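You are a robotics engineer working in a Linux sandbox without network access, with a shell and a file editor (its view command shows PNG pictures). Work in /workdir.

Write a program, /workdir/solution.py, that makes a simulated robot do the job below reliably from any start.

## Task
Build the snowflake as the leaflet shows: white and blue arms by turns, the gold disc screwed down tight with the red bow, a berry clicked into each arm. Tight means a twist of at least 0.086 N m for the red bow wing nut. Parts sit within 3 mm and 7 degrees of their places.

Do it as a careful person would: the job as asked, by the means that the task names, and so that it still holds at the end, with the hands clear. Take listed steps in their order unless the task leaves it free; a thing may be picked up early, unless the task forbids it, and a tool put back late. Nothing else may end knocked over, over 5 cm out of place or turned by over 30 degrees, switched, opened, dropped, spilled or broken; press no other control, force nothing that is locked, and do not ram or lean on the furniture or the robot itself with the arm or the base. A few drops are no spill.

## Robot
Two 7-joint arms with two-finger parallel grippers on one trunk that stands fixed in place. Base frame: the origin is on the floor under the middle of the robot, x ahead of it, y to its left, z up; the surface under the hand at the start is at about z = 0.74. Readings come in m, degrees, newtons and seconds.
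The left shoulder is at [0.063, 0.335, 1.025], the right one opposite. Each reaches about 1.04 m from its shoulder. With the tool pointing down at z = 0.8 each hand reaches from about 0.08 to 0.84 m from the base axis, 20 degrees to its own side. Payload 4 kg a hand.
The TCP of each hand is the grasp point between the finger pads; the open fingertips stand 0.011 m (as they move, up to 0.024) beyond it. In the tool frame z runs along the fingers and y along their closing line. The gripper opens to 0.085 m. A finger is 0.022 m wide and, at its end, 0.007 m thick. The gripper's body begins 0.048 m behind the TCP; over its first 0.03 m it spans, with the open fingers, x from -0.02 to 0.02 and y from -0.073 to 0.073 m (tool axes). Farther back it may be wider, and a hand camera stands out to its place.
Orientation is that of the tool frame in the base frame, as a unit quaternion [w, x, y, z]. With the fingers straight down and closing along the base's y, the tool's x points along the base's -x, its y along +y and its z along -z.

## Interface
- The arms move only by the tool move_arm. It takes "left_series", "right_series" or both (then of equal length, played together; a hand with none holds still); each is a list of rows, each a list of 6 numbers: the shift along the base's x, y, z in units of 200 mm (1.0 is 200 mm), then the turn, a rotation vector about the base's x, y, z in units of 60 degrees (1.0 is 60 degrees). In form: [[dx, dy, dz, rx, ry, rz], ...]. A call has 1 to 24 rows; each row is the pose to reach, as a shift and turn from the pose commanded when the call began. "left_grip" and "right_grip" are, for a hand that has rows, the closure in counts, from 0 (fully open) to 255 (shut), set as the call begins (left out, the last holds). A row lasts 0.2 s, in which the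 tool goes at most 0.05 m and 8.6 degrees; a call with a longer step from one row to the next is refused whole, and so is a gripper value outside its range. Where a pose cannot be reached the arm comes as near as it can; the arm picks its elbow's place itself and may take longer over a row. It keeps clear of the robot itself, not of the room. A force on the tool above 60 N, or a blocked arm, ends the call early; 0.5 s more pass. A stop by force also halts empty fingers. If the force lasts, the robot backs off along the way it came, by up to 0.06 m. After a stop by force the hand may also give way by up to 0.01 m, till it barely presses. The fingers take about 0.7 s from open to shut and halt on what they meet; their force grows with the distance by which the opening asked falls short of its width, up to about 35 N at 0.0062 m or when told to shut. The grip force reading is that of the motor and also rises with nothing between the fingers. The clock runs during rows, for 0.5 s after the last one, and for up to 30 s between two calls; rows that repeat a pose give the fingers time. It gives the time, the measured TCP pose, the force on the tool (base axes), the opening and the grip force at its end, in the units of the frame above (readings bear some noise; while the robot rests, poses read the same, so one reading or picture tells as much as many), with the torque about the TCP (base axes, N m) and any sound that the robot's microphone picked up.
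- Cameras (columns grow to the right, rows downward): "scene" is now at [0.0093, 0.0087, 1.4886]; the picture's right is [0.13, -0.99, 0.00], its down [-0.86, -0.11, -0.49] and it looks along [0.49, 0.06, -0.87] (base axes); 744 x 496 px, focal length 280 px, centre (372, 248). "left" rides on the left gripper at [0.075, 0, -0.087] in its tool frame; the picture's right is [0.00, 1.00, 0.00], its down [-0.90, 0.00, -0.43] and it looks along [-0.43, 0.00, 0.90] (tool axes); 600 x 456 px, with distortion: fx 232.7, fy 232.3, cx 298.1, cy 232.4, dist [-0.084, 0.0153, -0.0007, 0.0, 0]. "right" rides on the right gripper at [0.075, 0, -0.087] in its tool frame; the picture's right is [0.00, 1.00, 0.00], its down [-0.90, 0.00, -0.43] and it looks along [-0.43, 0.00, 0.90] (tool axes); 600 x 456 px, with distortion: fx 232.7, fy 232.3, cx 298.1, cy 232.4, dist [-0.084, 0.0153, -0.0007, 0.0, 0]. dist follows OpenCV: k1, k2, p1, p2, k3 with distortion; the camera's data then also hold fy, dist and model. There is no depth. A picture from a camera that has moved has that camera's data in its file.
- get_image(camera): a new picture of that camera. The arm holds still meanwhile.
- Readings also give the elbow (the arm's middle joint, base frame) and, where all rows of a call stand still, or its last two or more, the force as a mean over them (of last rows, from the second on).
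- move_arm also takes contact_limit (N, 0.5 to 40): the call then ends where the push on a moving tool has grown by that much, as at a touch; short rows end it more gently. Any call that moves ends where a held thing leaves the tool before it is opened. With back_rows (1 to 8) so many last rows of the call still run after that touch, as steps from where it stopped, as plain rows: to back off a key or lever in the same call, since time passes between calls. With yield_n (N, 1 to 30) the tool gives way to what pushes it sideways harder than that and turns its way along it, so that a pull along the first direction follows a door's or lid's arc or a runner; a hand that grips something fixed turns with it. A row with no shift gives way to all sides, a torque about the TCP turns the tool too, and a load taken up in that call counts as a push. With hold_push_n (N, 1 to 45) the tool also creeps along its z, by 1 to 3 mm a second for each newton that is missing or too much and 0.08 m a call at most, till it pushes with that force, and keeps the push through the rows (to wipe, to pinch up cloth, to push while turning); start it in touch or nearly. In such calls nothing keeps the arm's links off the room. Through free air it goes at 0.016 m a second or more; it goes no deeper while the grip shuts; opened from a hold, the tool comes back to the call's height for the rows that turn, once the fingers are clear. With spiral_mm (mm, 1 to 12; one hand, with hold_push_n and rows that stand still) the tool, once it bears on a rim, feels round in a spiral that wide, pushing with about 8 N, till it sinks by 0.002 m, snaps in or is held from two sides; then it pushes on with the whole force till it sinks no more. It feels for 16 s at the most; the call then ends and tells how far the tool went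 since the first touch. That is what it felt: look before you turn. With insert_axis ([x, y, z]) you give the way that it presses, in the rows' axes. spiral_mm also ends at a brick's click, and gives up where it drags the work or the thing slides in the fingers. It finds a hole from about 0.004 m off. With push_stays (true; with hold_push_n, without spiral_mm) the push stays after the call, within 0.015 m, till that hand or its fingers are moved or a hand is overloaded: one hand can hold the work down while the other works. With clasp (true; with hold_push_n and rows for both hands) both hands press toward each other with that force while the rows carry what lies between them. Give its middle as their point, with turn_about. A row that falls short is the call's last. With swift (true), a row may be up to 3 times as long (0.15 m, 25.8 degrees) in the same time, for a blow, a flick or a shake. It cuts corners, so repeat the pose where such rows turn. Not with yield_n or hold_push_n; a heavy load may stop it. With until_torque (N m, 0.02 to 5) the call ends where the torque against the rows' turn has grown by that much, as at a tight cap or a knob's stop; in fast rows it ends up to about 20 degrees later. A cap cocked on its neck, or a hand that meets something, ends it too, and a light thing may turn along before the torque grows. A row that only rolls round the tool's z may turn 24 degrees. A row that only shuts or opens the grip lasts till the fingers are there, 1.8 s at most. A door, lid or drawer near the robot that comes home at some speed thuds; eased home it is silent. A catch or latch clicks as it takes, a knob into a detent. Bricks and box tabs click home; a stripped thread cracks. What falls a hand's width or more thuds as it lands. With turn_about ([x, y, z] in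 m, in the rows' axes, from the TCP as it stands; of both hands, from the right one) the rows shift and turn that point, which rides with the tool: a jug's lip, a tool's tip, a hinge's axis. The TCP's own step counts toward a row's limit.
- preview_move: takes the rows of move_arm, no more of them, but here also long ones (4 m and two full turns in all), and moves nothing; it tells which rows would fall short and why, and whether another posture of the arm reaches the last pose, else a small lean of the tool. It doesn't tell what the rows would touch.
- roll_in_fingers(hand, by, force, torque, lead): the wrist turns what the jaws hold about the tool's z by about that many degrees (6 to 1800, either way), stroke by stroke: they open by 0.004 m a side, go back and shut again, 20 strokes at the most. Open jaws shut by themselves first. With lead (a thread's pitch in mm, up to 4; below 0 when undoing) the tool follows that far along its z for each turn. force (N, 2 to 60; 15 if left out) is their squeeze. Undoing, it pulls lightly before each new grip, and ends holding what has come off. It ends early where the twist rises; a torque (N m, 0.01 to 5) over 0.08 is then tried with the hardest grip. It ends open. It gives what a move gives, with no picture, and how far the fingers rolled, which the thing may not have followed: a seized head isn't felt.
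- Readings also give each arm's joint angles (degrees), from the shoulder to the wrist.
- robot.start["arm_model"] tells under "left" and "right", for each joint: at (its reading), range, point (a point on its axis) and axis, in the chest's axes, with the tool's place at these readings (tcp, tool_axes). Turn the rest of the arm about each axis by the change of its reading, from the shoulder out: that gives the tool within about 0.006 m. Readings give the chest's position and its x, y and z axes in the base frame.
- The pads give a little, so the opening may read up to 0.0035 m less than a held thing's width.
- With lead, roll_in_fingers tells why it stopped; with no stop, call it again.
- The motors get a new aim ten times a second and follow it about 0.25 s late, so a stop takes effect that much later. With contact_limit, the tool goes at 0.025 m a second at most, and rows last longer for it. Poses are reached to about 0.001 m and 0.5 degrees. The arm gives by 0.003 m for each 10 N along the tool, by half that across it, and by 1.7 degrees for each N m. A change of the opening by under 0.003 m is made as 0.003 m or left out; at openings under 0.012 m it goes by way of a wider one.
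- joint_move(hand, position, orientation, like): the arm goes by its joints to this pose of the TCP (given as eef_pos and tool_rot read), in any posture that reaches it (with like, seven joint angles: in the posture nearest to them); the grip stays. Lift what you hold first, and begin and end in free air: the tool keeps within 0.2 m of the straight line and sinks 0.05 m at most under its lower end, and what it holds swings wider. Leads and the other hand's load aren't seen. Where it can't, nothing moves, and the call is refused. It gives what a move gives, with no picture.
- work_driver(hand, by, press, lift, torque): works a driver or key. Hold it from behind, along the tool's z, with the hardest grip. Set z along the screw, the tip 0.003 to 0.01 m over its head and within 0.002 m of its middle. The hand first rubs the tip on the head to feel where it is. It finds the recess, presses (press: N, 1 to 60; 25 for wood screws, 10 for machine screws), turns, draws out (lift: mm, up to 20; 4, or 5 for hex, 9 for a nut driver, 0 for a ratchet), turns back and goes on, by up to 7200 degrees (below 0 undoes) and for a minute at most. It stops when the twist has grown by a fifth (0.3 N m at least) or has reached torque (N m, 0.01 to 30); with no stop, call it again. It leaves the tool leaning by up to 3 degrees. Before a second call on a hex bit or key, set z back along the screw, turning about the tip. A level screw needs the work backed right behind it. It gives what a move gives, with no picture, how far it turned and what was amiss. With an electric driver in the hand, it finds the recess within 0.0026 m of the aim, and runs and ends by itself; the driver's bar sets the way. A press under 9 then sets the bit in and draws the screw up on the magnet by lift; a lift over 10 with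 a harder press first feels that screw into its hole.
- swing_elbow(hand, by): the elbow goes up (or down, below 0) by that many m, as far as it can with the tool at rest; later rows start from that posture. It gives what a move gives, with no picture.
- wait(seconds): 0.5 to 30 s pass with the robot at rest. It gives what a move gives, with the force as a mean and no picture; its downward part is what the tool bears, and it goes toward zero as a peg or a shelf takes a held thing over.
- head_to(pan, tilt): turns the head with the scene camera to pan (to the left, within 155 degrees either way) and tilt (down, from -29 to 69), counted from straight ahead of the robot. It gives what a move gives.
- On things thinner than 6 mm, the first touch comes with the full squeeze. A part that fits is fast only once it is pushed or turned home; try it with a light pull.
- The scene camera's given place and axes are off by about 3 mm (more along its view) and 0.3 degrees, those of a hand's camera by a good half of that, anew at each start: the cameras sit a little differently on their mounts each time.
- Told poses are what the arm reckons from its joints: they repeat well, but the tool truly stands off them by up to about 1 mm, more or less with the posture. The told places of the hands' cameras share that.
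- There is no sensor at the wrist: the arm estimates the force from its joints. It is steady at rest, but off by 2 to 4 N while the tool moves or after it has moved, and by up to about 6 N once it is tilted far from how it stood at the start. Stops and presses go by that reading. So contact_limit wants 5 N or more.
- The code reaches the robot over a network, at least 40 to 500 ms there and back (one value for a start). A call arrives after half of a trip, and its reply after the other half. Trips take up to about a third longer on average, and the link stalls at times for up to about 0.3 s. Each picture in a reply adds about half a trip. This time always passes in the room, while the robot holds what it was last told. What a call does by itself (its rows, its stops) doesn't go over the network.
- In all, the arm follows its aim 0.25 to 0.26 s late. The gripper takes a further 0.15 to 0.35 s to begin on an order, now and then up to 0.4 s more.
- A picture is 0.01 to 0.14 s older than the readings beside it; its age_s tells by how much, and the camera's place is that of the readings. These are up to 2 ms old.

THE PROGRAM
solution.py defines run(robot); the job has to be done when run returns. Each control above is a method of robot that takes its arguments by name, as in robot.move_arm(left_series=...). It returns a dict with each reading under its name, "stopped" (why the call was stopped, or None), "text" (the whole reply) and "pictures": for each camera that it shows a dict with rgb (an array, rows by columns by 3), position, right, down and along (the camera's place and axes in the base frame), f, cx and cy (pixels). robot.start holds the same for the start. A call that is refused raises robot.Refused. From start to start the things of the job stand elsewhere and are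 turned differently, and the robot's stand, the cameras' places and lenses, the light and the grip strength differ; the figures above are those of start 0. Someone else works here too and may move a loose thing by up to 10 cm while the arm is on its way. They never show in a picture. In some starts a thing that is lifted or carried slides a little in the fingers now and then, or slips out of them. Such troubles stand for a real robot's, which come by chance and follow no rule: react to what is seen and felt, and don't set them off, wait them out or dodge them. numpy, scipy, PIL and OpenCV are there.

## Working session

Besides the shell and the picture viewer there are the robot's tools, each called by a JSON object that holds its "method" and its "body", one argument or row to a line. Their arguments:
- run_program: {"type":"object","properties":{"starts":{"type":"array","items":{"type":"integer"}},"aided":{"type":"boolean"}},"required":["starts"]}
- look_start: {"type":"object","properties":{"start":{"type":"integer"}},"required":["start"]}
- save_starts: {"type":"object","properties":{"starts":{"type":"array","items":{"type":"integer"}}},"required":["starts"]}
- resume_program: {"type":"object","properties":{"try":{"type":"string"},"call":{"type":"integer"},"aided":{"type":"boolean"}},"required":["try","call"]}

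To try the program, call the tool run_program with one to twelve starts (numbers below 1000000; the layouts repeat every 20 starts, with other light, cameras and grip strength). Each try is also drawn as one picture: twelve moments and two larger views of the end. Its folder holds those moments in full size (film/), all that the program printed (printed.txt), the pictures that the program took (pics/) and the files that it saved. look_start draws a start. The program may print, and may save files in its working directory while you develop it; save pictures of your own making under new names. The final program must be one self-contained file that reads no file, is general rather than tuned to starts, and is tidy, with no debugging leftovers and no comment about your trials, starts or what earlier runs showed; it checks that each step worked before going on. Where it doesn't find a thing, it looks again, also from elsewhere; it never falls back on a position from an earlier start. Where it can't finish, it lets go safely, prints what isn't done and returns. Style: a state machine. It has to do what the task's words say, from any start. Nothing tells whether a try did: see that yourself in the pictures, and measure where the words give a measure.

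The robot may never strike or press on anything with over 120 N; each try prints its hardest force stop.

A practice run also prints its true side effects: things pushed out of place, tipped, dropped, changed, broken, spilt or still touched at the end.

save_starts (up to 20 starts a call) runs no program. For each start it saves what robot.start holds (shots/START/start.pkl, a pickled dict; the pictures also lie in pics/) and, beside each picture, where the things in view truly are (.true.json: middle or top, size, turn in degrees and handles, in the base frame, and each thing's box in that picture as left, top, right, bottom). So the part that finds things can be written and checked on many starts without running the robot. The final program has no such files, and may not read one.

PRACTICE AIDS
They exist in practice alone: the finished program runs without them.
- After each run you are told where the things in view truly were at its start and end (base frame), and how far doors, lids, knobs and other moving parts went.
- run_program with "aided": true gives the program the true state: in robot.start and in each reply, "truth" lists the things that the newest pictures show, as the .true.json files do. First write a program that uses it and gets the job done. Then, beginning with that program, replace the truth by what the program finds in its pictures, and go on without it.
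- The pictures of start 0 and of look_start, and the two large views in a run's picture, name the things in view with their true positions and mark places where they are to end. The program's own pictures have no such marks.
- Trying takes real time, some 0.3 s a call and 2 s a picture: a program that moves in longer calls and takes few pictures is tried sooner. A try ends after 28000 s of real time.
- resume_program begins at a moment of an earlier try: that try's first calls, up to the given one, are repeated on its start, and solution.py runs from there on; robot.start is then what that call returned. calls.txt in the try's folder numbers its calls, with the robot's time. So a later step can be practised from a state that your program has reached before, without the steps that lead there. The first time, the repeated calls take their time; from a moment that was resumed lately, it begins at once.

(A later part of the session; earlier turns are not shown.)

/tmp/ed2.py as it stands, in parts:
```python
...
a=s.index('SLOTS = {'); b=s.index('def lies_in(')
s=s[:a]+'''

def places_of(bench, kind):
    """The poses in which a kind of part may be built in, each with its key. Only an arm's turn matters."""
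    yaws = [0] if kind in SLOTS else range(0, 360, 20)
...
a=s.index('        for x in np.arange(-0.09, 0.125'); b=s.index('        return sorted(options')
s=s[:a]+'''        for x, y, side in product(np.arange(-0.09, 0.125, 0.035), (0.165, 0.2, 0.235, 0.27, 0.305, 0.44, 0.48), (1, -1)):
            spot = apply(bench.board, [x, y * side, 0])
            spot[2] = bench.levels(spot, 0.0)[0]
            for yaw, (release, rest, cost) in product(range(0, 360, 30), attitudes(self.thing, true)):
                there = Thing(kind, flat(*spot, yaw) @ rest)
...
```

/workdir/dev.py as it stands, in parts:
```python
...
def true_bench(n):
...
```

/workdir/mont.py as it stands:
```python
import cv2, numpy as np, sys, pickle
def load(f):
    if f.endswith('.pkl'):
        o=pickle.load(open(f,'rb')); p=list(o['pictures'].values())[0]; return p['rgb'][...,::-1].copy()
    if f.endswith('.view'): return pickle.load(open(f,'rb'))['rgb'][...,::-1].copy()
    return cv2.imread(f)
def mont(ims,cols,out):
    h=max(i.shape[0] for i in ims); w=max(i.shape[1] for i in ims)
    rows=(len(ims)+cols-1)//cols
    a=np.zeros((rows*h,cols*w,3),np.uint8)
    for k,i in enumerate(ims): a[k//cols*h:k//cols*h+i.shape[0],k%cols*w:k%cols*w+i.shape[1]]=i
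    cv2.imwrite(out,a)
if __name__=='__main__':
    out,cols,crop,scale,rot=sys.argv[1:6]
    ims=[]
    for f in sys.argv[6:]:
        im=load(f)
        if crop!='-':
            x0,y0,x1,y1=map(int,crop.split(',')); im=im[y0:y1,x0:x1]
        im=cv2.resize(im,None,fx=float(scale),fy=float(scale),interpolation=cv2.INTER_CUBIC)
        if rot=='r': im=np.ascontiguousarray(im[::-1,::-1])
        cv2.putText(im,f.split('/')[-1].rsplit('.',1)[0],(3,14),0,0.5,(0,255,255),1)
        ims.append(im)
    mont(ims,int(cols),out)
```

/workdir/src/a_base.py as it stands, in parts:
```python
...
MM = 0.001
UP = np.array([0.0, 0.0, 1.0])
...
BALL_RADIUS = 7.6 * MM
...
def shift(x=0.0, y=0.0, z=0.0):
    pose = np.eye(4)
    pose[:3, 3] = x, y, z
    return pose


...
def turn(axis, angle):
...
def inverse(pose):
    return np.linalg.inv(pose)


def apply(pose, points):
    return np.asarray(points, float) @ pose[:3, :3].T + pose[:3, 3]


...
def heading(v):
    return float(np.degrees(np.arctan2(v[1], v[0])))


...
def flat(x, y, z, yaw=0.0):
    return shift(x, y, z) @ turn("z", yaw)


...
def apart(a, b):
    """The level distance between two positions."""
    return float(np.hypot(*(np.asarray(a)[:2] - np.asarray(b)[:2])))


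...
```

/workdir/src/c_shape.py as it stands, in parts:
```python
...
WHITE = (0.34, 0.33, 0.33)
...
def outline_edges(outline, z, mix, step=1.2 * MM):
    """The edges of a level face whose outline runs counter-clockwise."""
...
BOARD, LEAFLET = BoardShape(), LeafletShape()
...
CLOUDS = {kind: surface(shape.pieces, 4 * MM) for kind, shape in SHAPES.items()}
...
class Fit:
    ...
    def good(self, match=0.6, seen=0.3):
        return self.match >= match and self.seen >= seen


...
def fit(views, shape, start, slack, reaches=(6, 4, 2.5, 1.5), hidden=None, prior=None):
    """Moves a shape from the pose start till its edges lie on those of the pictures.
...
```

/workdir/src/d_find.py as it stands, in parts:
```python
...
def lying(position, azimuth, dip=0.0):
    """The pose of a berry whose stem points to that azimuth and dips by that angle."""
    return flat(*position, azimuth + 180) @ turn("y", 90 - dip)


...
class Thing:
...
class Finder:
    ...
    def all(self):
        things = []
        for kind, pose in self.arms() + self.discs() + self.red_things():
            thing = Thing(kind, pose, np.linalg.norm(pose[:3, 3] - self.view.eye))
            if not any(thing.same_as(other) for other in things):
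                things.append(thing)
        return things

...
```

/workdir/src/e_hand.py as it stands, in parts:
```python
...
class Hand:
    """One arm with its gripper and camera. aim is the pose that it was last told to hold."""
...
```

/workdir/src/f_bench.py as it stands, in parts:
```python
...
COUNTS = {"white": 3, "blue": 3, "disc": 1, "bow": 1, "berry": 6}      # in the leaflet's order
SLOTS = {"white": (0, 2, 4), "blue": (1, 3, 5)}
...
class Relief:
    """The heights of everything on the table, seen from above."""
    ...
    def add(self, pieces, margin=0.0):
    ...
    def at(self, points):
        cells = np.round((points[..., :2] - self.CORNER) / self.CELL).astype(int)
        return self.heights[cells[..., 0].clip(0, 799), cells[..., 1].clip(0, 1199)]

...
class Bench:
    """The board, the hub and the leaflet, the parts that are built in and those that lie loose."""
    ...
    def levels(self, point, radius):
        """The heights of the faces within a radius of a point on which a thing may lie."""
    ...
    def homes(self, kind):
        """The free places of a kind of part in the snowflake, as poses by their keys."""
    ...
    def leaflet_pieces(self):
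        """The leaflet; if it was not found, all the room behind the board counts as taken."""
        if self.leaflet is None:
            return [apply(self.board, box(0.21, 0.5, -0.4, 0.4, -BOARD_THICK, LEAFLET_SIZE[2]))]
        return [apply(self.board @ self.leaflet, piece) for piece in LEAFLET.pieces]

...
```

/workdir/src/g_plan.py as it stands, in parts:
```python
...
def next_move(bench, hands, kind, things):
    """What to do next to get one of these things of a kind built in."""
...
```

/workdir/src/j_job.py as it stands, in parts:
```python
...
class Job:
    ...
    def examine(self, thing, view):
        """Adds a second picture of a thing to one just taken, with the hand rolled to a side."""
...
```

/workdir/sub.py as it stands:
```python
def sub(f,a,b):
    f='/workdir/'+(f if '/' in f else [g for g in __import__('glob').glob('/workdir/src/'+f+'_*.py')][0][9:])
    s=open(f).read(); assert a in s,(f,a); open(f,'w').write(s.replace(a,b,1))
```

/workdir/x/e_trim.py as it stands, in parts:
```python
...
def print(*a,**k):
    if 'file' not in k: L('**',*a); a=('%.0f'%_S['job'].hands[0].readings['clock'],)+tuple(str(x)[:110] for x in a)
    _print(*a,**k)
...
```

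View /workdir/o.png

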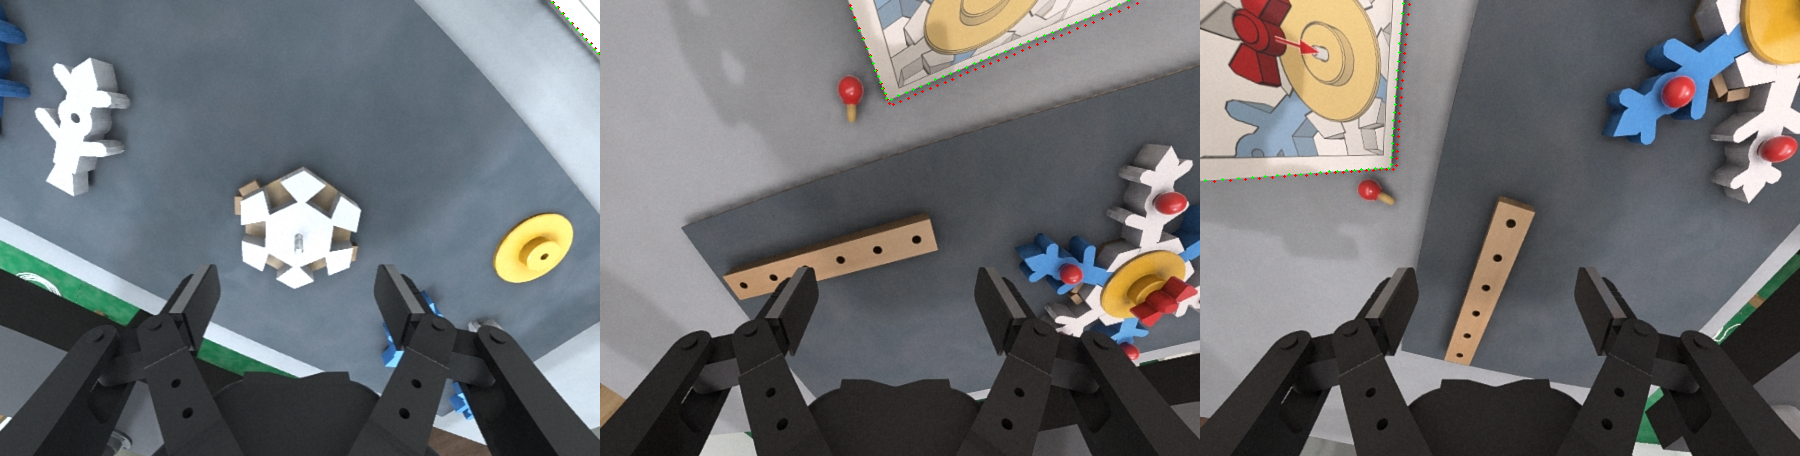

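```bash
cd /workdir; cat > x/p10.py <<'EOF'
import sys; sys.path.insert(0,'/workdir')
from sub import sub
sub('c','outline_edges(corners, 0, WHITE, 20 * MM)','outline_edges(corners, 0, WHITE, 10 * MM)')
sub('f','''        self.built = {}
''','''        self.leaflet_doubt = 15 * MM
        self.built = {}
''')
sub('f','''        """The heights with every thing widened by a margin, and the leaflet by more."""
        relief = Relief().add(self.leaflet_pieces(), margin + 15 * MM)''','''        """The heights with every thing widened by a margin."""
        relief = Relief().add(self.leaflet_pieces(), margin + self.leaflet_doubt)''')
sub('f','''    def update_hub(self''','''    def update_leaflet(self, view):
        """Once the leaflet has been measured from close by, the hands may go nearer to it."""
        if self.leaflet is not None:
            leaflet = fit([view], LEAFLET, self.board @ self.leaflet, (6, 6, 0.3, 0.1, 0.1, 1), (12, 8, 4, 2.5, 1.5))
            if leaflet.good(0.8, 0.08):
                self.leaflet, self.leaflet_doubt = inverse(self.board) @ leaflet.pose, 1 * MM

    def update_hub(self''')
sub('j','''            self.examine(thing, view)
        thing.troubles += 1''','''            bench.update_leaflet(view)
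            self.examine(thing, view)
        thing.troubles += 1''')
EOF
./py x/p10.py; cat > x/cov.py <<'EOF'
import sys; sys.path.insert(0,'/workdir')
from dev import *
from multiprocessing import Pool
from scipy.spatial import cKDTree
class R: pass
def trial(seed,mode=None):
    mode=mode or MODE
    rng=np.random.default_rng(seed); n=seed%20
    st=pickle.load(open(f'/workdir/shots/{n}/start.pkl','rb'))
    hands=[Hand(R(),k,dict(st)) for k in ('left','right')]
    for h in hands: h.aim=h.parking
    hub=true_bench(n).hub; x,y=hub[:2,3]
    B=Bench(flat(x,y,.749),hub,flat(x+.308+rng.uniform(-.01,.01),y+rng.uniform(-.04,.04),.74,rng.uniform(-13,13))); B.leaflet_doubt=MM
    kind=KINDS[seed//20%len(KINDS)]
    for k in COUNTS:
        if k==kind and not (k=='berry'): break
        for key,p in list(B.homes(k).items())[:5 if k=='berry' else 9]: B.built[key]=Thing(k,p)
    if kind in SLOTS:
        for key,p in list(B.homes(kind).items())[:2]: B.built[key]=Thing(kind,p)
    rel=B.relief(CLEAR*MM-0.0); rel2=B.relief((CLEAR+15)*MM)
    for _ in range(100000):
        p=np.array([x+rng.uniform(-.2,.35),y+rng.uniform(-.45,.45),0]); yaw=rng.uniform(0,360)
        lv=B.levels(p,0)[0]
        P={'berry':lying(p+UP*(lv+BALL_RADIUS),yaw,rng.choice([0,17])),'bow':flat(p[0],p[1],lv+.007,yaw)@turn('x',rng.choice([0,90]))@shift(z=-.007),'disc':flat(p[0],p[1],lv,yaw)}.get(kind,flat(p[0],p[1],lv+.018,yaw))
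        pts=apply(P,CLOUDS[kind]); h=rel.at(pts)
        if not np.all(abs(h-lv)<MM): continue
        near=rel2.at(pts).max()>lv+.002
        leaf=Relief().add(B.leaflet_pieces(),(CLEAR+15)*MM).at(pts).max()>.745 if near else False
        if near and {'leaf':leaf,'flake':apart(p,[x,y])<.17,'other':not leaf and apart(p,[x,y])>=.17}[mode]: break
    t=Thing(kind,P,.2); B.loose=[t]; t0=time.time()
    plan=next_move(B,hands,kind,[t])
    return seed,kind,plan.cost,time.time()-t0,(inverse(B.board@B.leaflet)@P if mode=='leaf' else inverse(hub)@P),(B,hands,t) if RET else None
RET=False
if __name__=='__main__':
    MODE=sys.argv[1]; KINDS=sys.argv[2].split(','); CLEAR=float(sys.argv[3]); N=int(sys.argv[4])
    with Pool() as p: res=p.map(trial,range(N),1)
    for k in KINDS:
        r=[a for a in res if a[1]==k]; bad=[a for a in r if not np.isfinite(a[2])]
        print(MODE,k,len(bad),'of',len(r),'max cpu %.0f'%max(a[3] for a in r),[(a[0],*(a[4][:2,3]*1e3).round().astype(int).tolist(),round(heading(-a[4][:3,2] if k=='berry' else a[4][:3,0]))) for a in bad[:8]])
EOF
nproc; for m in leaf flake other; do timeout 500 ./py x/cov.py $m berry,bow,disc,blue 5 160 2>&1 | grep -v Warn; done
```

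```text
2
leaf berry 4 of 40 max cpu 2 [(2, 46, 237, -161), (4, -50, -228, -26), (11, 2, 234, 10), (98, 71, -231, 134)]
leaf bow 14 of 40 max cpu 8 [(24, -127, -110, 136), (25, 24, -247, 106), (28, -44, -229, -22), (30, 1, -235, 30), (31, -127, 141, 50), (37, -11, 231, 13), (38, 65, 238, 145), (39, -26, 234, 33)]
leaf disc 5 of 40 max cpu 2 [(41, 22, -266, 69), (46, 52, -254, 78), (121, 64, 254, -67), (122, -5, -253, 30), (131, 14, -256, -14)]
leaf blue 16 of 40 max cpu 2 [(60, -2, -246, 163), (61, -9, 253, 159), (62, 6, 276, 78), (65, -22, 256, -146), (68, 11, -245, 165), (71, -32, 253, -141), (73, -20, -248, 180), (79, -42, 255, 161)]
flake berry 1 of 40 max cpu 2 [(3, 3, 81, -119)]
flake bow 4 of 40 max cpu 23 [(36, 79, -35, 40), (37, 6, 99, 54), (101, 82, 46, 127), (102, 103, -29, -18)]
flake disc 0 of 40 max cpu 0 []
flake blue 0 of 40 max cpu 2 []
other berry 0 of 40 max cpu 2 []
other bow 0 of 40 max cpu 21 []
other disc 3 of 40 max cpu 0 [(45, -174, -401, 43), (52, -191, -231, -19), (124, -167, 401, 90)]
other blue 3 of 40 max cpu 2 [(65, -185, -287, -50), (74, -189, -313, -35), (79, 319, 226, 16)]
```

```bash
cd /workdir && ls && wc -l src/* && cat build.sh && cat src/j_job*
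```

```text
__pycache__
build.sh
dev.py
lg.sh
meas.py
mont.py
o.png
old
pics
py
runs
shots
sm.sh
solution.py
src
start0
sub.py
v
vis.py
x
   169 src/a_base.py
   121 src/b_view.py
   306 src/c_shape.py
   253 src/d_find.py
   253 src/e_hand.py
   194 src/f_bench.py
   281 src/g_plan.py
    64 src/h_pilot.py
   293 src/i_skills.py
   293 src/j_job.py
  2227 total
#!/bin/bash
# ./build.sh            -> the real program
# ./build.sh x/dbg.py   -> the program with a development wrapper appended (its run() wins)
cd /workdir
cat src/[a-z]_*.py "$@" > solution.py
python3 -m py_compile solution.py && wc -l solution.py
# ---------------------------------------------------------------- the job

State = Enum("State", "LOCATE CALIBRATE SEARCH CHOOSE APPROACH PICK PLACE FASTEN ALIGN INSPECT RECOVER FINISH DONE")


class Job:
    """The state machine. Each state is the method of its name, which returns the next state."""
    MOST_SETBACKS = 40
    MOST_STEPS = 600

    def __init__(self, robot):
        self.robot = robot
        readings = dict(robot.start)
        self.hands = [Hand(robot, name, readings) for name in ("left", "right")]
        self.pilot = Pilot(self.hands)
        self.bench = self.skills = None
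        self.hand = self.hands[0]       # the one at work
        self.plan = NO_PLAN
        self.looks = 0                  # close looks at the thing that is to be picked
        self.lost_at = None
        self.given_up = []              # the kinds that a whole search did not turn up
        self.astray = []                # the built-in parts that the last look did not show in their places
        self.calibrated = self.inspected = False

    def run(self):
        state, setbacks = State.LOCATE, 0
        for step in range(self.MOST_STEPS + 5):
            try:
                state = getattr(self, state.name.lower())()
            except (Setback, self.robot.Refused) as setback:
                print(f"{state.name.lower()}: {setback}")
                setbacks += 1
                state = State.DONE if state is State.FINISH else State.RECOVER
            if state is State.DONE:
                break
            if setbacks >= self.MOST_SETBACKS or step >= self.MOST_STEPS:
                state = State.FINISH
        self.report()

    def locate(self):
        """Parks the hands and finds the board and the leaflet with the head's camera."""
        for hand in sorted(self.hands, key=lambda hand: -hand.pose[1, 3] * hand.side):
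            self.pilot.park(hand)
        found = leaflet = None
        for pan, tilt in ((0, 52), (0, 42), (0, 62), (-20, 52), (20, 52)):
            self.hand.call("head_to", pan=pan, tilt=tilt)
            view = View(self.robot.get_image(camera="scene")["pictures"]["scene"])
            found = find_board(view) or found
            leaflet = find_leaflet(view, found[0]) if found else None
            if leaflet is not None:
                break
        if found is None:
            print("The work board with the hub is not to be seen.")
            return State.FINISH
        self.bench = self.pilot.bench = Bench(*found, leaflet)
        self.skills = Skills(self.bench, self.pilot)
        return State.CALIBRATE

    def calibrate(self):
        """Each hand looks at the hub from three sides. That tells where the hub and the camera truly are."""
        bench, hubs = self.bench, []
        for self.hand in self.hands:
            hand, rows, sights, yaws = self.hand, [], [], []
            for yaw in (-80, 0, 80, 40, -40):
                over = bench.hub[:3, 3] + UP * 64 * MM
                self.pilot.go(hand, placed(pointing_down(hand.easy_yaw(over) + yaw), over), 0.085)
                view = hand.look()
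                starts = [bench.hub @ shift(x * MM, y * MM) for x, y in product(range(-10, 11, 5), repeat=2)]
                hub = best_fit([view], HUB, starts, (4, 4, 3, 0.5, 0.5, 3))
                if hub.good(0.6, 0.5):
                    rows.append(np.c_[np.eye(3)[:, :2], view.tool[:3, :3]])
                    sights.append(hub.pose[:3, 3] - UP * bench.hub[2, 3])
                    yaws.append(heading(hub.pose[:3, 0]))
                if len(rows) == 3:
                    break
            if len(rows) < 2:
                raise Setback(f"the {hand.name} hand's camera does not find the hub")
            solution = np.linalg.lstsq(np.vstack(rows), np.concatenate(sights), rcond=None)[0]
            hand.mount_error += solution[2:]
            bench.hub = flat(*solution[:2], bench.hub[2, 3], np.mean(yaws))
            hubs.append(solution[:2])
            self.survey(hand)
        bench.board = placed(bench.hub, [*np.mean(hubs, 0), bench.board[2, 3]])
        self.calibrated = True
        return State.CHOOSE

    def survey(self, hand):
        """Looks over the hand's half of the table from high up."""
        self.bench.board = placed(self.bench.hub, self.bench.hub[:3, 3] - UP * HUB_TOP)
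        for x, y in ((-0.09, 0.12), (0.0, 0.33)):
            self.look_from(hand, placed(pointing_down(180, 10), apply(self.bench.board, [x, y * hand.side, 0.27])))

    def look_from(self, hand, pose):
        self.hand = hand
        self.pilot.go(hand, pose, 0.085)
        view = hand.look()
        self.bench.observe(view)
        return view

    def look_at(self, point, height, yaws=(0, -70, 70, -130, 130)):
        """Looks at a place from above, with whichever hand and from whichever side is the easiest."""
        relief, views = self.bench.relief(Pilot.MARGIN), []
        for hand, (rank, yaw), back in product(self.hands, enumerate(yaws), (0.0, 0.05, 0.1)):
            pose = placed(pointing_down(hand.easy_yaw(point) + yaw), [point[0] - back, point[1], TABLE_Z + height])
            if relief.room(apply(pose, hand_cloud(0.085))) > Pilot.MARGIN:
                views.append((hand.strain(pose) + rank + 20 * back + 2 * apart(point, hand.aim[:3, 3]), hand, pose))
        cost, hand, pose = min(views, key=lambda view: view[0], default=(np.inf, None, None))
        return self.look_from(hand, pose) if np.isfinite(cost) else None

    def examine(self, thing, view):
        """Adds a second picture of a thing to one just taken, with the hand rolled to a side."""
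        hand, relief = self.hand, self.bench.relief(Pilot.MARGIN)
        asides = [hand.aim @ turn("z", angle) for angle in (55, -55)]
        asides = [pose for pose in asides if relief.room(apply(pose, hand_cloud(hand.gap))) > Pilot.MARGIN]
        for pose in sorted(asides, key=lambda pose: hand.strain(pose) + hand.path_strain(line(hand.aim, pose))):
            if self.pilot.fly(hand, pose, None):
                return self.bench.revise(thing, [view, hand.look()])

    def search(self):
        """Looks for missing parts: where one was lost, then all over the table, then from lower down."""
        bench = self.bench
        looks = [] if self.lost_at is None else [partial(self.look_at, self.lost_at, 0.15)]
        looks += [partial(self.survey, hand) for hand in sorted(self.hands, key=lambda hand: hand is not self.hand)]
        for yaws in ((0, -70, 70), (-90, 90)):
            looks += [partial(self.look_at, apply(bench.board, [x, y, 0]), 0.16, yaws)
                      for y in (-0.54, -0.36, -0.18, 0, 0.18, 0.36, 0.54) for x in (-0.06, 0.14)]
        for look in looks:
            look()
            if set(bench.missing()) <= set(self.given_up):
                break
        self.lost_at, self.given_up = None, bench.missing()
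        return State.CHOOSE

    def next_kind(self):
        """The kind of part that comes next in the leaflet."""
        return next((kind for kind in COUNTS if self.bench.wanted(kind)), None)

    def to_fasten(self):
        """The key of a bow or berry that is in its place but not yet fast."""
        return next((key for key, thing in self.bench.built.items()
                     if thing.kind in FASTENED and not thing.fast and thing.troubles < 5), None)

    def to_align(self):
        """The key of an arm with a berry that has been dragged out of line with its slot."""
        built = self.bench.built
        return next((key for key, thing in built.items() if key[0] == "arm" and ("berry", key[1]) in built
                     and abs(self.bench.out_of_line(key)) > 1.3 * MM and thing.troubles < 2), None)

    def choose(self):
        bench, kind = self.bench, self.next_kind()
        if not set(bench.missing()) <= set(self.given_up):
            return State.SEARCH
        if self.to_fasten():
            return State.FASTEN
        if kind is None or not bench.of_kind(kind):
            return State.ALIGN if self.to_align() else State.FINISH if self.inspected else State.INSPECT
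        things = bench.of_kind(kind)
        self.plan, self.looks = next_move(bench, self.hands, kind, things), 0
        if self.plan.thing:
            return State.APPROACH
        thing = min(obstacles(bench, kind, things) + things, key=lambda thing: thing.troubles)
        view = self.look_at(thing.position, 0.085, np.roll((0, -70, 70, -130, 130), -thing.troubles))
        if view and thing in bench.loose:
            bench.update_leaflet(view)
            self.examine(thing, view)
        thing.troubles += 1
        if thing.troubles > 2:
            raise Setback(f"there is no way to take the {NAMES[thing.kind]}")
        return State.CHOOSE

    def approach(self):
        """Hovers over the thing, looks at it closely and plans anew, till the plan stays much as it is."""
        old, self.hand, kind = self.plan, self.plan.hand, self.next_kind()
        self.pilot.go(old.hand, shift(z=HOVER) @ old.grasp.tool, old.grasp.opening)
        view = old.hand.look()
        if old.thing not in self.bench.observe(view):
            self.lost_at = old.thing.position
            if old.thing in self.bench.loose:
                self.bench.loose.remove(old.thing)
            return State.CHOOSE
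        self.examine(old.thing, view)
        things = [old.thing] if old.thing.kind == kind else self.bench.of_kind(kind)
        self.plan, self.looks = next_move(self.bench, self.hands, kind, things), self.looks + 1
        if self.plan.thing is None or self.looks > 6:
            raise Setback(f"there is no way to take the {NAMES[old.thing.kind]}")
        same = self.plan.hand is old.hand and close_to(self.plan.grasp.tool, old.grasp.tool, 25 * MM, 85)
        return State.PICK if self.plan.thing is old.thing and (same or self.looks >= 3) else State.APPROACH

    def pick(self):
        self.hand, self.lost_at = self.plan.hand, self.plan.thing.position
        self.skills.pick(self.plan)
        return State.PLACE

    def place(self):
        plan = self.plan
        self.lost_at, self.inspected = plan.place[:3, 3], False
        if plan.key is None:
            self.skills.lay(self.hand, plan.place)
        else:
            getattr(self.skills, f"build_{plan.key[0]}")(self.hand, plan.key, plan.place)
        self.plan = NO_PLAN
        return State.CHOOSE

    def work_on(self, key, skill):
        """Has the hand that gets at it best use a skill on a built-in part."""
        def effort(hand):
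            over = placed(pointing_down(hand.easy_yaw(thing.position)), thing.position + UP * 30 * MM)
            return hand.strain(over) + 3 * apart(hand.aim[:3, 3], thing.position)

        thing = self.bench.built[key]
        thing.troubles += 1
        self.hand, self.inspected = min(self.hands, key=effort), False
        skill(self.hand, key)
        return State.CHOOSE

    def fasten(self):
        key = self.to_fasten()
        return self.work_on(key, getattr(self.skills, f"fasten_{key[0]}"))

    def align(self):
        return self.work_on(self.to_align(), self.skills.align_arm)

    def inspect(self):
        """Looks at the snowflake once more, from several sides. A berry that is gone is looked for again."""
        bench = self.bench
        self.inspected, self.astray = True, list(bench.built)
        for yaws in ((0, -70, 70), (-110, -70), (110, 70)):
            view = self.astray and self.look_at(bench.hub[:3, 3], 0.13, yaws)
            for key in list(self.astray) if view else ():
                pose, seat = self.skills.sight(view, bench.built[key].kind, key)
                if pose is not None and close_to(pose, seat, 3 * MM, 7 if key[0] == "arm" else 360):
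                    self.astray.remove(key)
        for key in [key for key in self.astray if key[0] == "berry"]:
            self.astray.remove(key)
            del bench.built[key]
        return State.CHOOSE

    def recover(self):
        """Gets the hand clear. A part that it still holds is tried again, or else laid down."""
        hand, plan = self.hand, self.plan
        hand.ease_off()
        hand.aim = hand.pose
        if hand.load is None and hand.aim[2, 3] < Pilot.FLOOR + 30 * MM:
            hand.grip(plan.grasp.opening if plan.grasp else 53 * MM)
        hand.rise(max(0.0, Pilot.FLOOR + HOVER - hand.aim[2, 3]))
        if not self.calibrated:
            return State.CALIBRATE if self.bench else State.LOCATE
        if plan.thing:
            plan.thing.troubles += 1
            self.bench.failed.append(plan)
        view, held = hand.look(), None
        try:
            held = hand.load and held_thing(hand, view)
        except Setback:
            self.lost_at, hand.load = hand.pose[:3, 3], None
        self.bench.observe(view, held)
        if held is None:
            self.plan = NO_PLAN
            return State.CHOOSE
        thing = hand.load.thing
        thing.pose = held.pose
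        hand.load.misses += 1
        pick = Plan(0.0, thing, hand, replace(hand.load.grasp, tool=view.tool))
        planner = Planner(self.bench, [hand], thing)
        building = planner.building([pick]) if plan.key and hand.load.misses % 3 else NO_PLAN
        self.plan = building if building.thing else planner.laying([pick])
        if self.plan.thing is None:
            self.plan = plan
        return State.PLACE

    def finish(self):
        """Lets go of what is held, low over the table, and parks the hands."""
        for hand in self.hands:
            if hand.load:
                hand.sink(hand.pose[2, 3] - TABLE_Z, 6)
                self.skills.release(hand)
        for hand in sorted(self.hands, key=lambda hand: hand is not self.hand):
            self.pilot.park(hand)
        return State.DONE

    def report(self):
        built = self.bench.built if self.bench else {}
        kinds = [thing.kind for thing in built.values()]
        undone = [f"{count - kinds.count(kind)} x {NAMES[kind]} not built in"
                  for kind, count in COUNTS.items() if kinds.count(kind) < count]
        undone += [f"a {NAMES[thing.kind]} is not fast" for thing in built.values()
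                   if thing.kind in FASTENED and not thing.fast]
        undone += [f"a {NAMES[built[key].kind]} is out of place" for key in self.astray if key in built]
        print("Not done: " + "; ".join(undone) + "." if undone else "The snowflake is built.")


def run(robot):
    Job(robot).run()
```

```bash
cd /workdir && cat src/g_plan*
```

```text
# ---------------------------------------------------------------- choosing hand, grasp and place

@dataclass
class Grasp:
    tool: np.ndarray
    opening: float
    squeezes: tuple         # the openings to ask for, one after the other
    widths: tuple           # the least and the most that the opening reads with the thing held
    cost: float = 0.0
    builds: bool = False    # the thing can be built in with this grasp
    true: bool = True       # the thing keeps its attitude as the fingers close
    reserve: float = 0.0    # by how much the hand may stay higher, where it has no room
    span: float = 0.0       # the width of a foam part before the fingers squash it


def holding(point, orientation, in_tool):
    """The pose of that orientation which has a point at the place in_tool, given in mm."""
    return placed(orientation, point - orientation[:3, :3] @ in_tool * MM)


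def arm_grasps(pose):
    """Lightly across the ends of the long branches; else across the tail or the short branches."""
    for yaw, cost in ((0, 0.0), (180, 1.0)):
        for lean, high in ((0, 6), (0, 9), (0, 12), (0, 15), (-14, 8), (14, 8)):
            tool = holding(apply(pose, [0, 0, (high - 20) * MM]), pose @ pointing_down(yaw, lean), [0, 0, 20])
            for opening in (57, 53):
                extra = abs(lean) / 10 + (high - 6) / 4 + (57 - opening) / 4
                yield Grasp(tool, opening * MM, (48 * MM, 45 * MM), (38 * MM, 49 * MM), cost + extra, True,
                            span=ARM_SPAN)
    for yaw, (x, span), high in product((0, 180), ((-24 * MM, 16 * MM), (31 * MM, 37 * MM)), (8, 14)):
        tool = pose @ shift(x, 0, high * MM) @ pointing_down(yaw)
        yield Grasp(tool, span + 9 * MM, (span - 9 * MM,), (span - 8.5 * MM, span + 2 * MM), 3 + high / 10, span=span)


def disc_grasps(pose):
    for yaw in range(0, 360, 20):
        for lean in (0, -12, 12):
            tool = holding(apply(pose, [0, 0, (9 + abs(lean) / 10) * MM]), pose @ pointing_down(yaw, lean), [0, 0, 20])
            yield Grasp(tool, 42 * MM, (26 * MM,), (27 * MM, 33 * MM), abs(lean) / 8, True)


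def bow_grasps(pose):
    """By the wings' ends, from above or from a side to turn it over; else across the knot."""
    middle = apply(pose, [0, 0, BOW_HEIGHT / 2])
    by_wings = dict(opening=53 * MM, squeezes=(39 * MM,), widths=(40.3 * MM, 44.5 * MM))
    level = turn("z", heading(pose[:3, 0]))
    level = turn_onto(level[:3, 0], pose[:3, 0]) @ level
    if tilt_of(pose) < 40:
        for yaw in (90, -90):
            for depth in (19.3, 21.3):
                tool = holding(middle, pose @ pointing_down(yaw), [0, 0, depth])
                yield Grasp(tool, cost=(depth - 19.3) / 2, builds=True, **by_wings)
    for yaw, lean in product((90, -90), (-25, 0, 25, 40, 50)):
        tool = holding(middle, level @ pointing_down(yaw, lean), [-0.11 * lean, 0, 19.3])
        yield Grasp(tool, cost=1.0, reserve=7 * MM, **by_wings)
    for yaw, lean, offset in product((0, 180), (0, -15, 15), (0, -6, 6)):
        tool = holding(middle, (pose if tilt_of(pose) < 40 else level) @ pointing_down(yaw, lean), [offset, 0, 20.5])
        yield Grasp(tool, 23 * MM, (10 * MM,), (11.3 * MM, 17 * MM), 2 + abs(lean) / 10 + abs(offset) / 8)


def berry_grasps(pose):
    """By the ball: along the stem if it stands or lies dipped; else from above, to lay it down anew."""
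    ball = pose[:3, 3]
    by_ball = dict(opening=24 * MM, squeezes=(12 * MM,), widths=(13.8 * MM, 18 * MM))
    if tilt_of(pose) < 30:
        for yaw in range(0, 360, 20):
            for lean in (0, -18, 18):
                tool = holding(ball, pointing_down(yaw, lean), [-0.3 * lean, 0, 19.5 + abs(lean) / 25])
                yield Grasp(tool, cost=abs(lean) / 15, builds=True, **by_ball)
        return
    azimuth = heading(-pose[:3, 2])
    if tilt_of(pose) < 90 - RESTING_DIP / 2:
        yield Grasp(holding(ball, pointing_down(azimuth + 180, 55), [-5.8, 0, 20.2]), builds=True, **by_ball)
    for yaw, way in ((azimuth + 180, 1), (azimuth, -1)):
        for offset in (3, 0, -4, -7):
            for lean in (0, -15, 15):
                tool = holding(ball, pointing_down(yaw, lean), [way * offset, 0, 20])
                yield Grasp(tool, cost=(1 - way) / 4 + (3 - offset) / 8 + abs(lean) / 10, reserve=7 * MM, **by_ball)
    for yaw in range(0, 360, 15):
        orientation = pointing_down(yaw)
        across = np.vstack([apply(pose, piece) - ball for piece in BERRY.pieces]) @ orientation[:3, 1] / MM
        for offset, lean in ((0, 0), (-4, 0), (4, 0), (-7, 0), (7, 0), (3, -20), (-3, 20)):
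            tool = holding(ball, orientation @ turn("y", lean), [offset, -(across.max() + across.min()) / 2, 19])
            cost = 3 + abs(offset) / 5 + abs(lean) / 20
            opening = (np.ptp(across) + 8) * MM
            yield Grasp(tool, opening, (12 * MM,), (13.5 * MM, 29 * MM), cost, true=False, reserve=6 * MM)


GRASPS = {"white": arm_grasps, "blue": arm_grasps, "disc": disc_grasps, "bow": bow_grasps, "berry": berry_grasps}


def places_of(bench, kind):
    """The poses in which a kind of part may be built in, each with its key. Only an arm's turn matters."""
    yaws = [0] if kind in SLOTS else range(0, 360, 20)
    return [(home @ turn("z", yaw), key) for key, home in bench.homes(kind).items() for yaw in yaws]


def lies_in(thing, bench, key):
    """Whether a loose thing lies where a part, or the fingers that bring it, have to go."""
    points = np.vstack(thing.pieces)
    if key[0] == "arm":
        x, y, _ = apply(inverse(bench.slot(key[1])), points).T
        return bool(np.any((x > -50 * MM) & (x < 56 * MM) & (abs(y) < np.where(x < 20 * MM, 46 * MM, 27 * MM))))
    middle = apply(bench.slot(key[1]), [ARM_HOLE, 0, 0]) if key[0] == "berry" else bench.hub[:3, 3]
    near = np.hypot(*(points - middle)[:, :2].T) < (25 if key[0] == "berry" else 42) * MM
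    return bool(np.any(near & (points[:, 2] > bench.hub[2, 3] + 3 * MM)))


def obstacles(bench, kind, things):
    """The fewest loose things that have to give way, so that one of these things of a kind can be built in."""
    return min(([thing for thing in bench.loose if lies_in(thing, bench, key) and [thing] != things]
                for key in bench.homes(kind)), key=len)


def attitudes(thing, true):
    """How a thing may be laid down, if its grasp holds it true: (pose at release, pose at rest, cost)."""
    if thing.kind in SLOTS:
        return [(shift(z=ARM_THICK),) * 2 + (0.0,)]
    if thing.kind == "disc":
        return [(np.eye(4),) * 2 + (0.0,)]
    if thing.kind == "bow":
        def rolled(angle):
            height = BOW_HEIGHT / 2 * (1 + 0.4 * abs(np.sin(np.radians(angle * 2))))
            return shift(z=height) @ turn("x", angle) @ shift(z=-BOW_HEIGHT / 2)

        return [(rolled(rest + short), rolled(rest), abs(short) / 10)
                for rest in (0, 90, -90) for short in (0, 15, -15)]
    if tilt_of(thing.pose) < 30:
        return [(shift(z=STEM_TIP),) * 2 + (0.0,)]
    ball = [0, 0, BALL_RADIUS + 0.5 * MM]
    dip = min(90 - tilt_of(thing.pose), RESTING_DIP)
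    options = [(lying(ball, 0, dip), lying(ball, 0, 0), 0.0)]
    return options + [(lying(ball, 0, RESTING_DIP + 2), lying(ball, 0, RESTING_DIP), 0.0)] * true


@dataclass
class Plan:
    cost: float
    thing: Thing = None
    hand: Hand = None
    grasp: Grasp = None
    place: np.ndarray = None        # the thing's pose at release
    key: tuple = None               # its place in the snowflake; None if it is only laid down


NO_PLAN = Plan(np.inf)


def cheapest(plans):
    return min(plans, key=lambda plan: plan.cost, default=NO_PLAN)


class Planner:
    """Weighs the ways to move one thing, by the arms' postures and the room that the hands have."""
    CLEAR = 0.5 * MM
    DROPS = {"white": 1 * MM, "blue": 1 * MM, "disc": 1 * MM, "bow": 6 * MM, "berry": 4.5 * MM}
    SPOTS_X = np.arange(-0.09, 0.125, 0.035)        # where a thing may be laid down, seen from the hub
    SPOTS_Y = (0.165, 0.2, 0.235, 0.27, 0.305, 0.44, 0.48)

    def __init__(self, bench, hands, thing):
        self.bench, self.hands, self.thing = bench, hands, thing
        self.reliefs = [bench.relief(margin * MM, thing) for margin in (1.5, 3.0, 5.5)]
        self.unrest = thing.troubles + max(0, thing.layings - 2)
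        self.chance = np.random.default_rng(self.unrest)
        self.home_strains = {}

    def whim(self):
        """A cost by chance, so that what has not worked is tried in another way."""
        return self.unrest * self.chance.random()

    def crowding(self, tool, grasp, drop=0.0):
        """The cost of the room that the hand lacks, and by how much it has to stay higher."""
        cloud = apply(tool, hand_cloud(grasp.opening, np.mean(grasp.widths)))
        rooms = np.array([relief.room(cloud) for relief in self.reliefs])
        higher = max(0.0, self.CLEAR - rooms[0])
        if higher > drop:
            return np.inf, 0.0
        return 1.2 * np.sum(rooms + higher < self.CLEAR / 2) + higher / (2 * MM), higher

    def picks(self, builds):
        """The possible picks as plans without a place, the cheapest first."""
        plans = []
        for grasp in GRASPS[self.thing.kind](self.thing.pose):
            if grasp.builds or not builds:
                crowding, higher = self.crowding(grasp.tool, grasp, grasp.reserve)
                grasp.tool = shift(z=higher) @ grasp.tool
                cost = grasp.cost + crowding + (higher / (2 * MM)) ** 3 + 2 * self.whim()
                for hand in self.hands if np.isfinite(cost) else ():
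                    way = 3 * np.linalg.norm((grasp.tool - hand.aim)[:3, 3])
                    swing = np.linalg.norm(turn_between(grasp.tool, hand.aim)) / 300
                    again = 2 * sum(old.hand is hand and close_to(old.grasp.tool, grasp.tool, 12 * MM, 10)
                                    for old in self.bench.failed)
                    plans.append(Plan(cost + way + swing + again + hand.strain(grasp.tool), self.thing, hand, grasp))
        return sorted((plan for plan in plans if np.isfinite(plan.cost)), key=lambda plan: plan.cost)

    def placing(self, pick, options):
        """Completes a pick with the best of the options, each a (cost, pose, key)."""
        from_thing = inverse(self.thing.pose) @ pick.grasp.tool
        best = NO_PLAN
        for cost, pose, key in options:
            if pick.cost + cost >= best.cost:
                continue
            cost += pick.cost + pick.hand.strain(pose @ from_thing)
            if cost < best.cost:
                crowding, higher = self.crowding(pose @ from_thing, pick.grasp, self.DROPS[self.thing.kind])
                place = pose if key else shift(z=higher) @ pose
                best = cheapest([best, Plan(cost + crowding, self.thing, pick.hand, pick.grasp, place, key)])
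        return best

    def building(self, picks=None):
        """The best way to build the thing in at once."""
        bench, kind = self.bench, self.thing.kind
        taken = {key for key in bench.homes(kind) for thing in bench.loose
                 if thing is not self.thing and lies_in(thing, bench, key)}
        options = [(0.0, pose, key) for pose, key in places_of(bench, kind) if key not in taken]
        best = NO_PLAN
        for pick in picks or self.picks(builds=True):
            if pick.cost < best.cost:
                best = cheapest([best, self.placing(pick, options)])
        return best

    def laying(self, picks=None):
        """The best way to lay the thing down in the clear, so that it can be built in from there."""
        best, options = NO_PLAN, {}
        for pick in picks or self.picks(builds=False):
            true = pick.grasp.true
            if true not in options:
                options[true] = self.clear_places(true)
            if options[true] and pick.cost + options[true][0][0] < best.cost:
                best = cheapest([best, self.placing(pick, options[true])])
        return best

    def clear_places(self, true):
        """The options for laying the thing down, the cheapest first."""
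        bench, kind = self.bench, self.thing.kind
        wide = bench.relief(22 * MM, self.thing)
        options = []
        for x, y, side in product(self.SPOTS_X, self.SPOTS_Y, (1, -1)):
            spot = apply(bench.board, [x, y * side, 0])
            spot[2] = bench.levels(spot, 0.0)[0]
            for yaw, (release, rest, cost) in product(range(0, 360, 30), attitudes(self.thing, true)):
                there = Thing(kind, flat(*spot, yaw) @ rest)
                points = apply(there.pose, CLOUDS[kind])
                from_hub = np.hypot(*(points - bench.hub[:3, 3]).T[:2]).min()
                if np.all(abs(wide.at(points) - spot[2]) < MM) and from_hub > 0.135:
                    cost += 3 * apart(spot, self.thing.position) + (y > 0.4) + self.onward(there) + self.whim()
                    options.append((cost, flat(*spot, yaw) @ release, None))
        return sorted(options, key=lambda option: option[0])

    def onward(self, thing):
        """Roughly what it would cost to build a thing in from where it lies."""
        best = 12 + 20 * apart(thing.position, self.bench.hub[:3, 3])
        grasps = (grasp for grasp in GRASPS[thing.kind](thing.pose) if grasp.cost <= 1)
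        for index, grasp in enumerate(takewhile(lambda grasp: grasp.builds, grasps)):
            for hand in self.hands:
                if (hand, index) not in self.home_strains:
                    from_thing = inverse(thing.pose) @ grasp.tool
                    self.home_strains[hand, index] = min(
                        hand.strain(pose @ from_thing) for pose, _ in places_of(self.bench, thing.kind))
                cost = grasp.cost + self.home_strains[hand, index]
                if cost < best:
                    cost += hand.strain(grasp.tool)
                    best = min(best, cost + self.crowding(grasp.tool, grasp)[0]) if cost < best else best
        return best


def next_move(bench, hands, kind, things):
    """What to do next to get one of these things of a kind built in."""
    planners = [Planner(bench, hands, thing) for thing in things]
    best = cheapest(planner.building() for planner in planners)
    patience = 3 * best.thing.layings if best.thing else 0
    if best.cost < 7 + patience:
        return best
    planners = [Planner(bench, hands, thing) for thing in obstacles(bench, kind, things)] or planners
    for planner in sorted(planners, key=lambda planner: cheapest(planner.picks(builds=False)).cost):
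        plan = planner.laying()
        if np.isfinite(plan.cost):
            return plan if plan.cost + 2 + patience < best.cost else best
    return best
```

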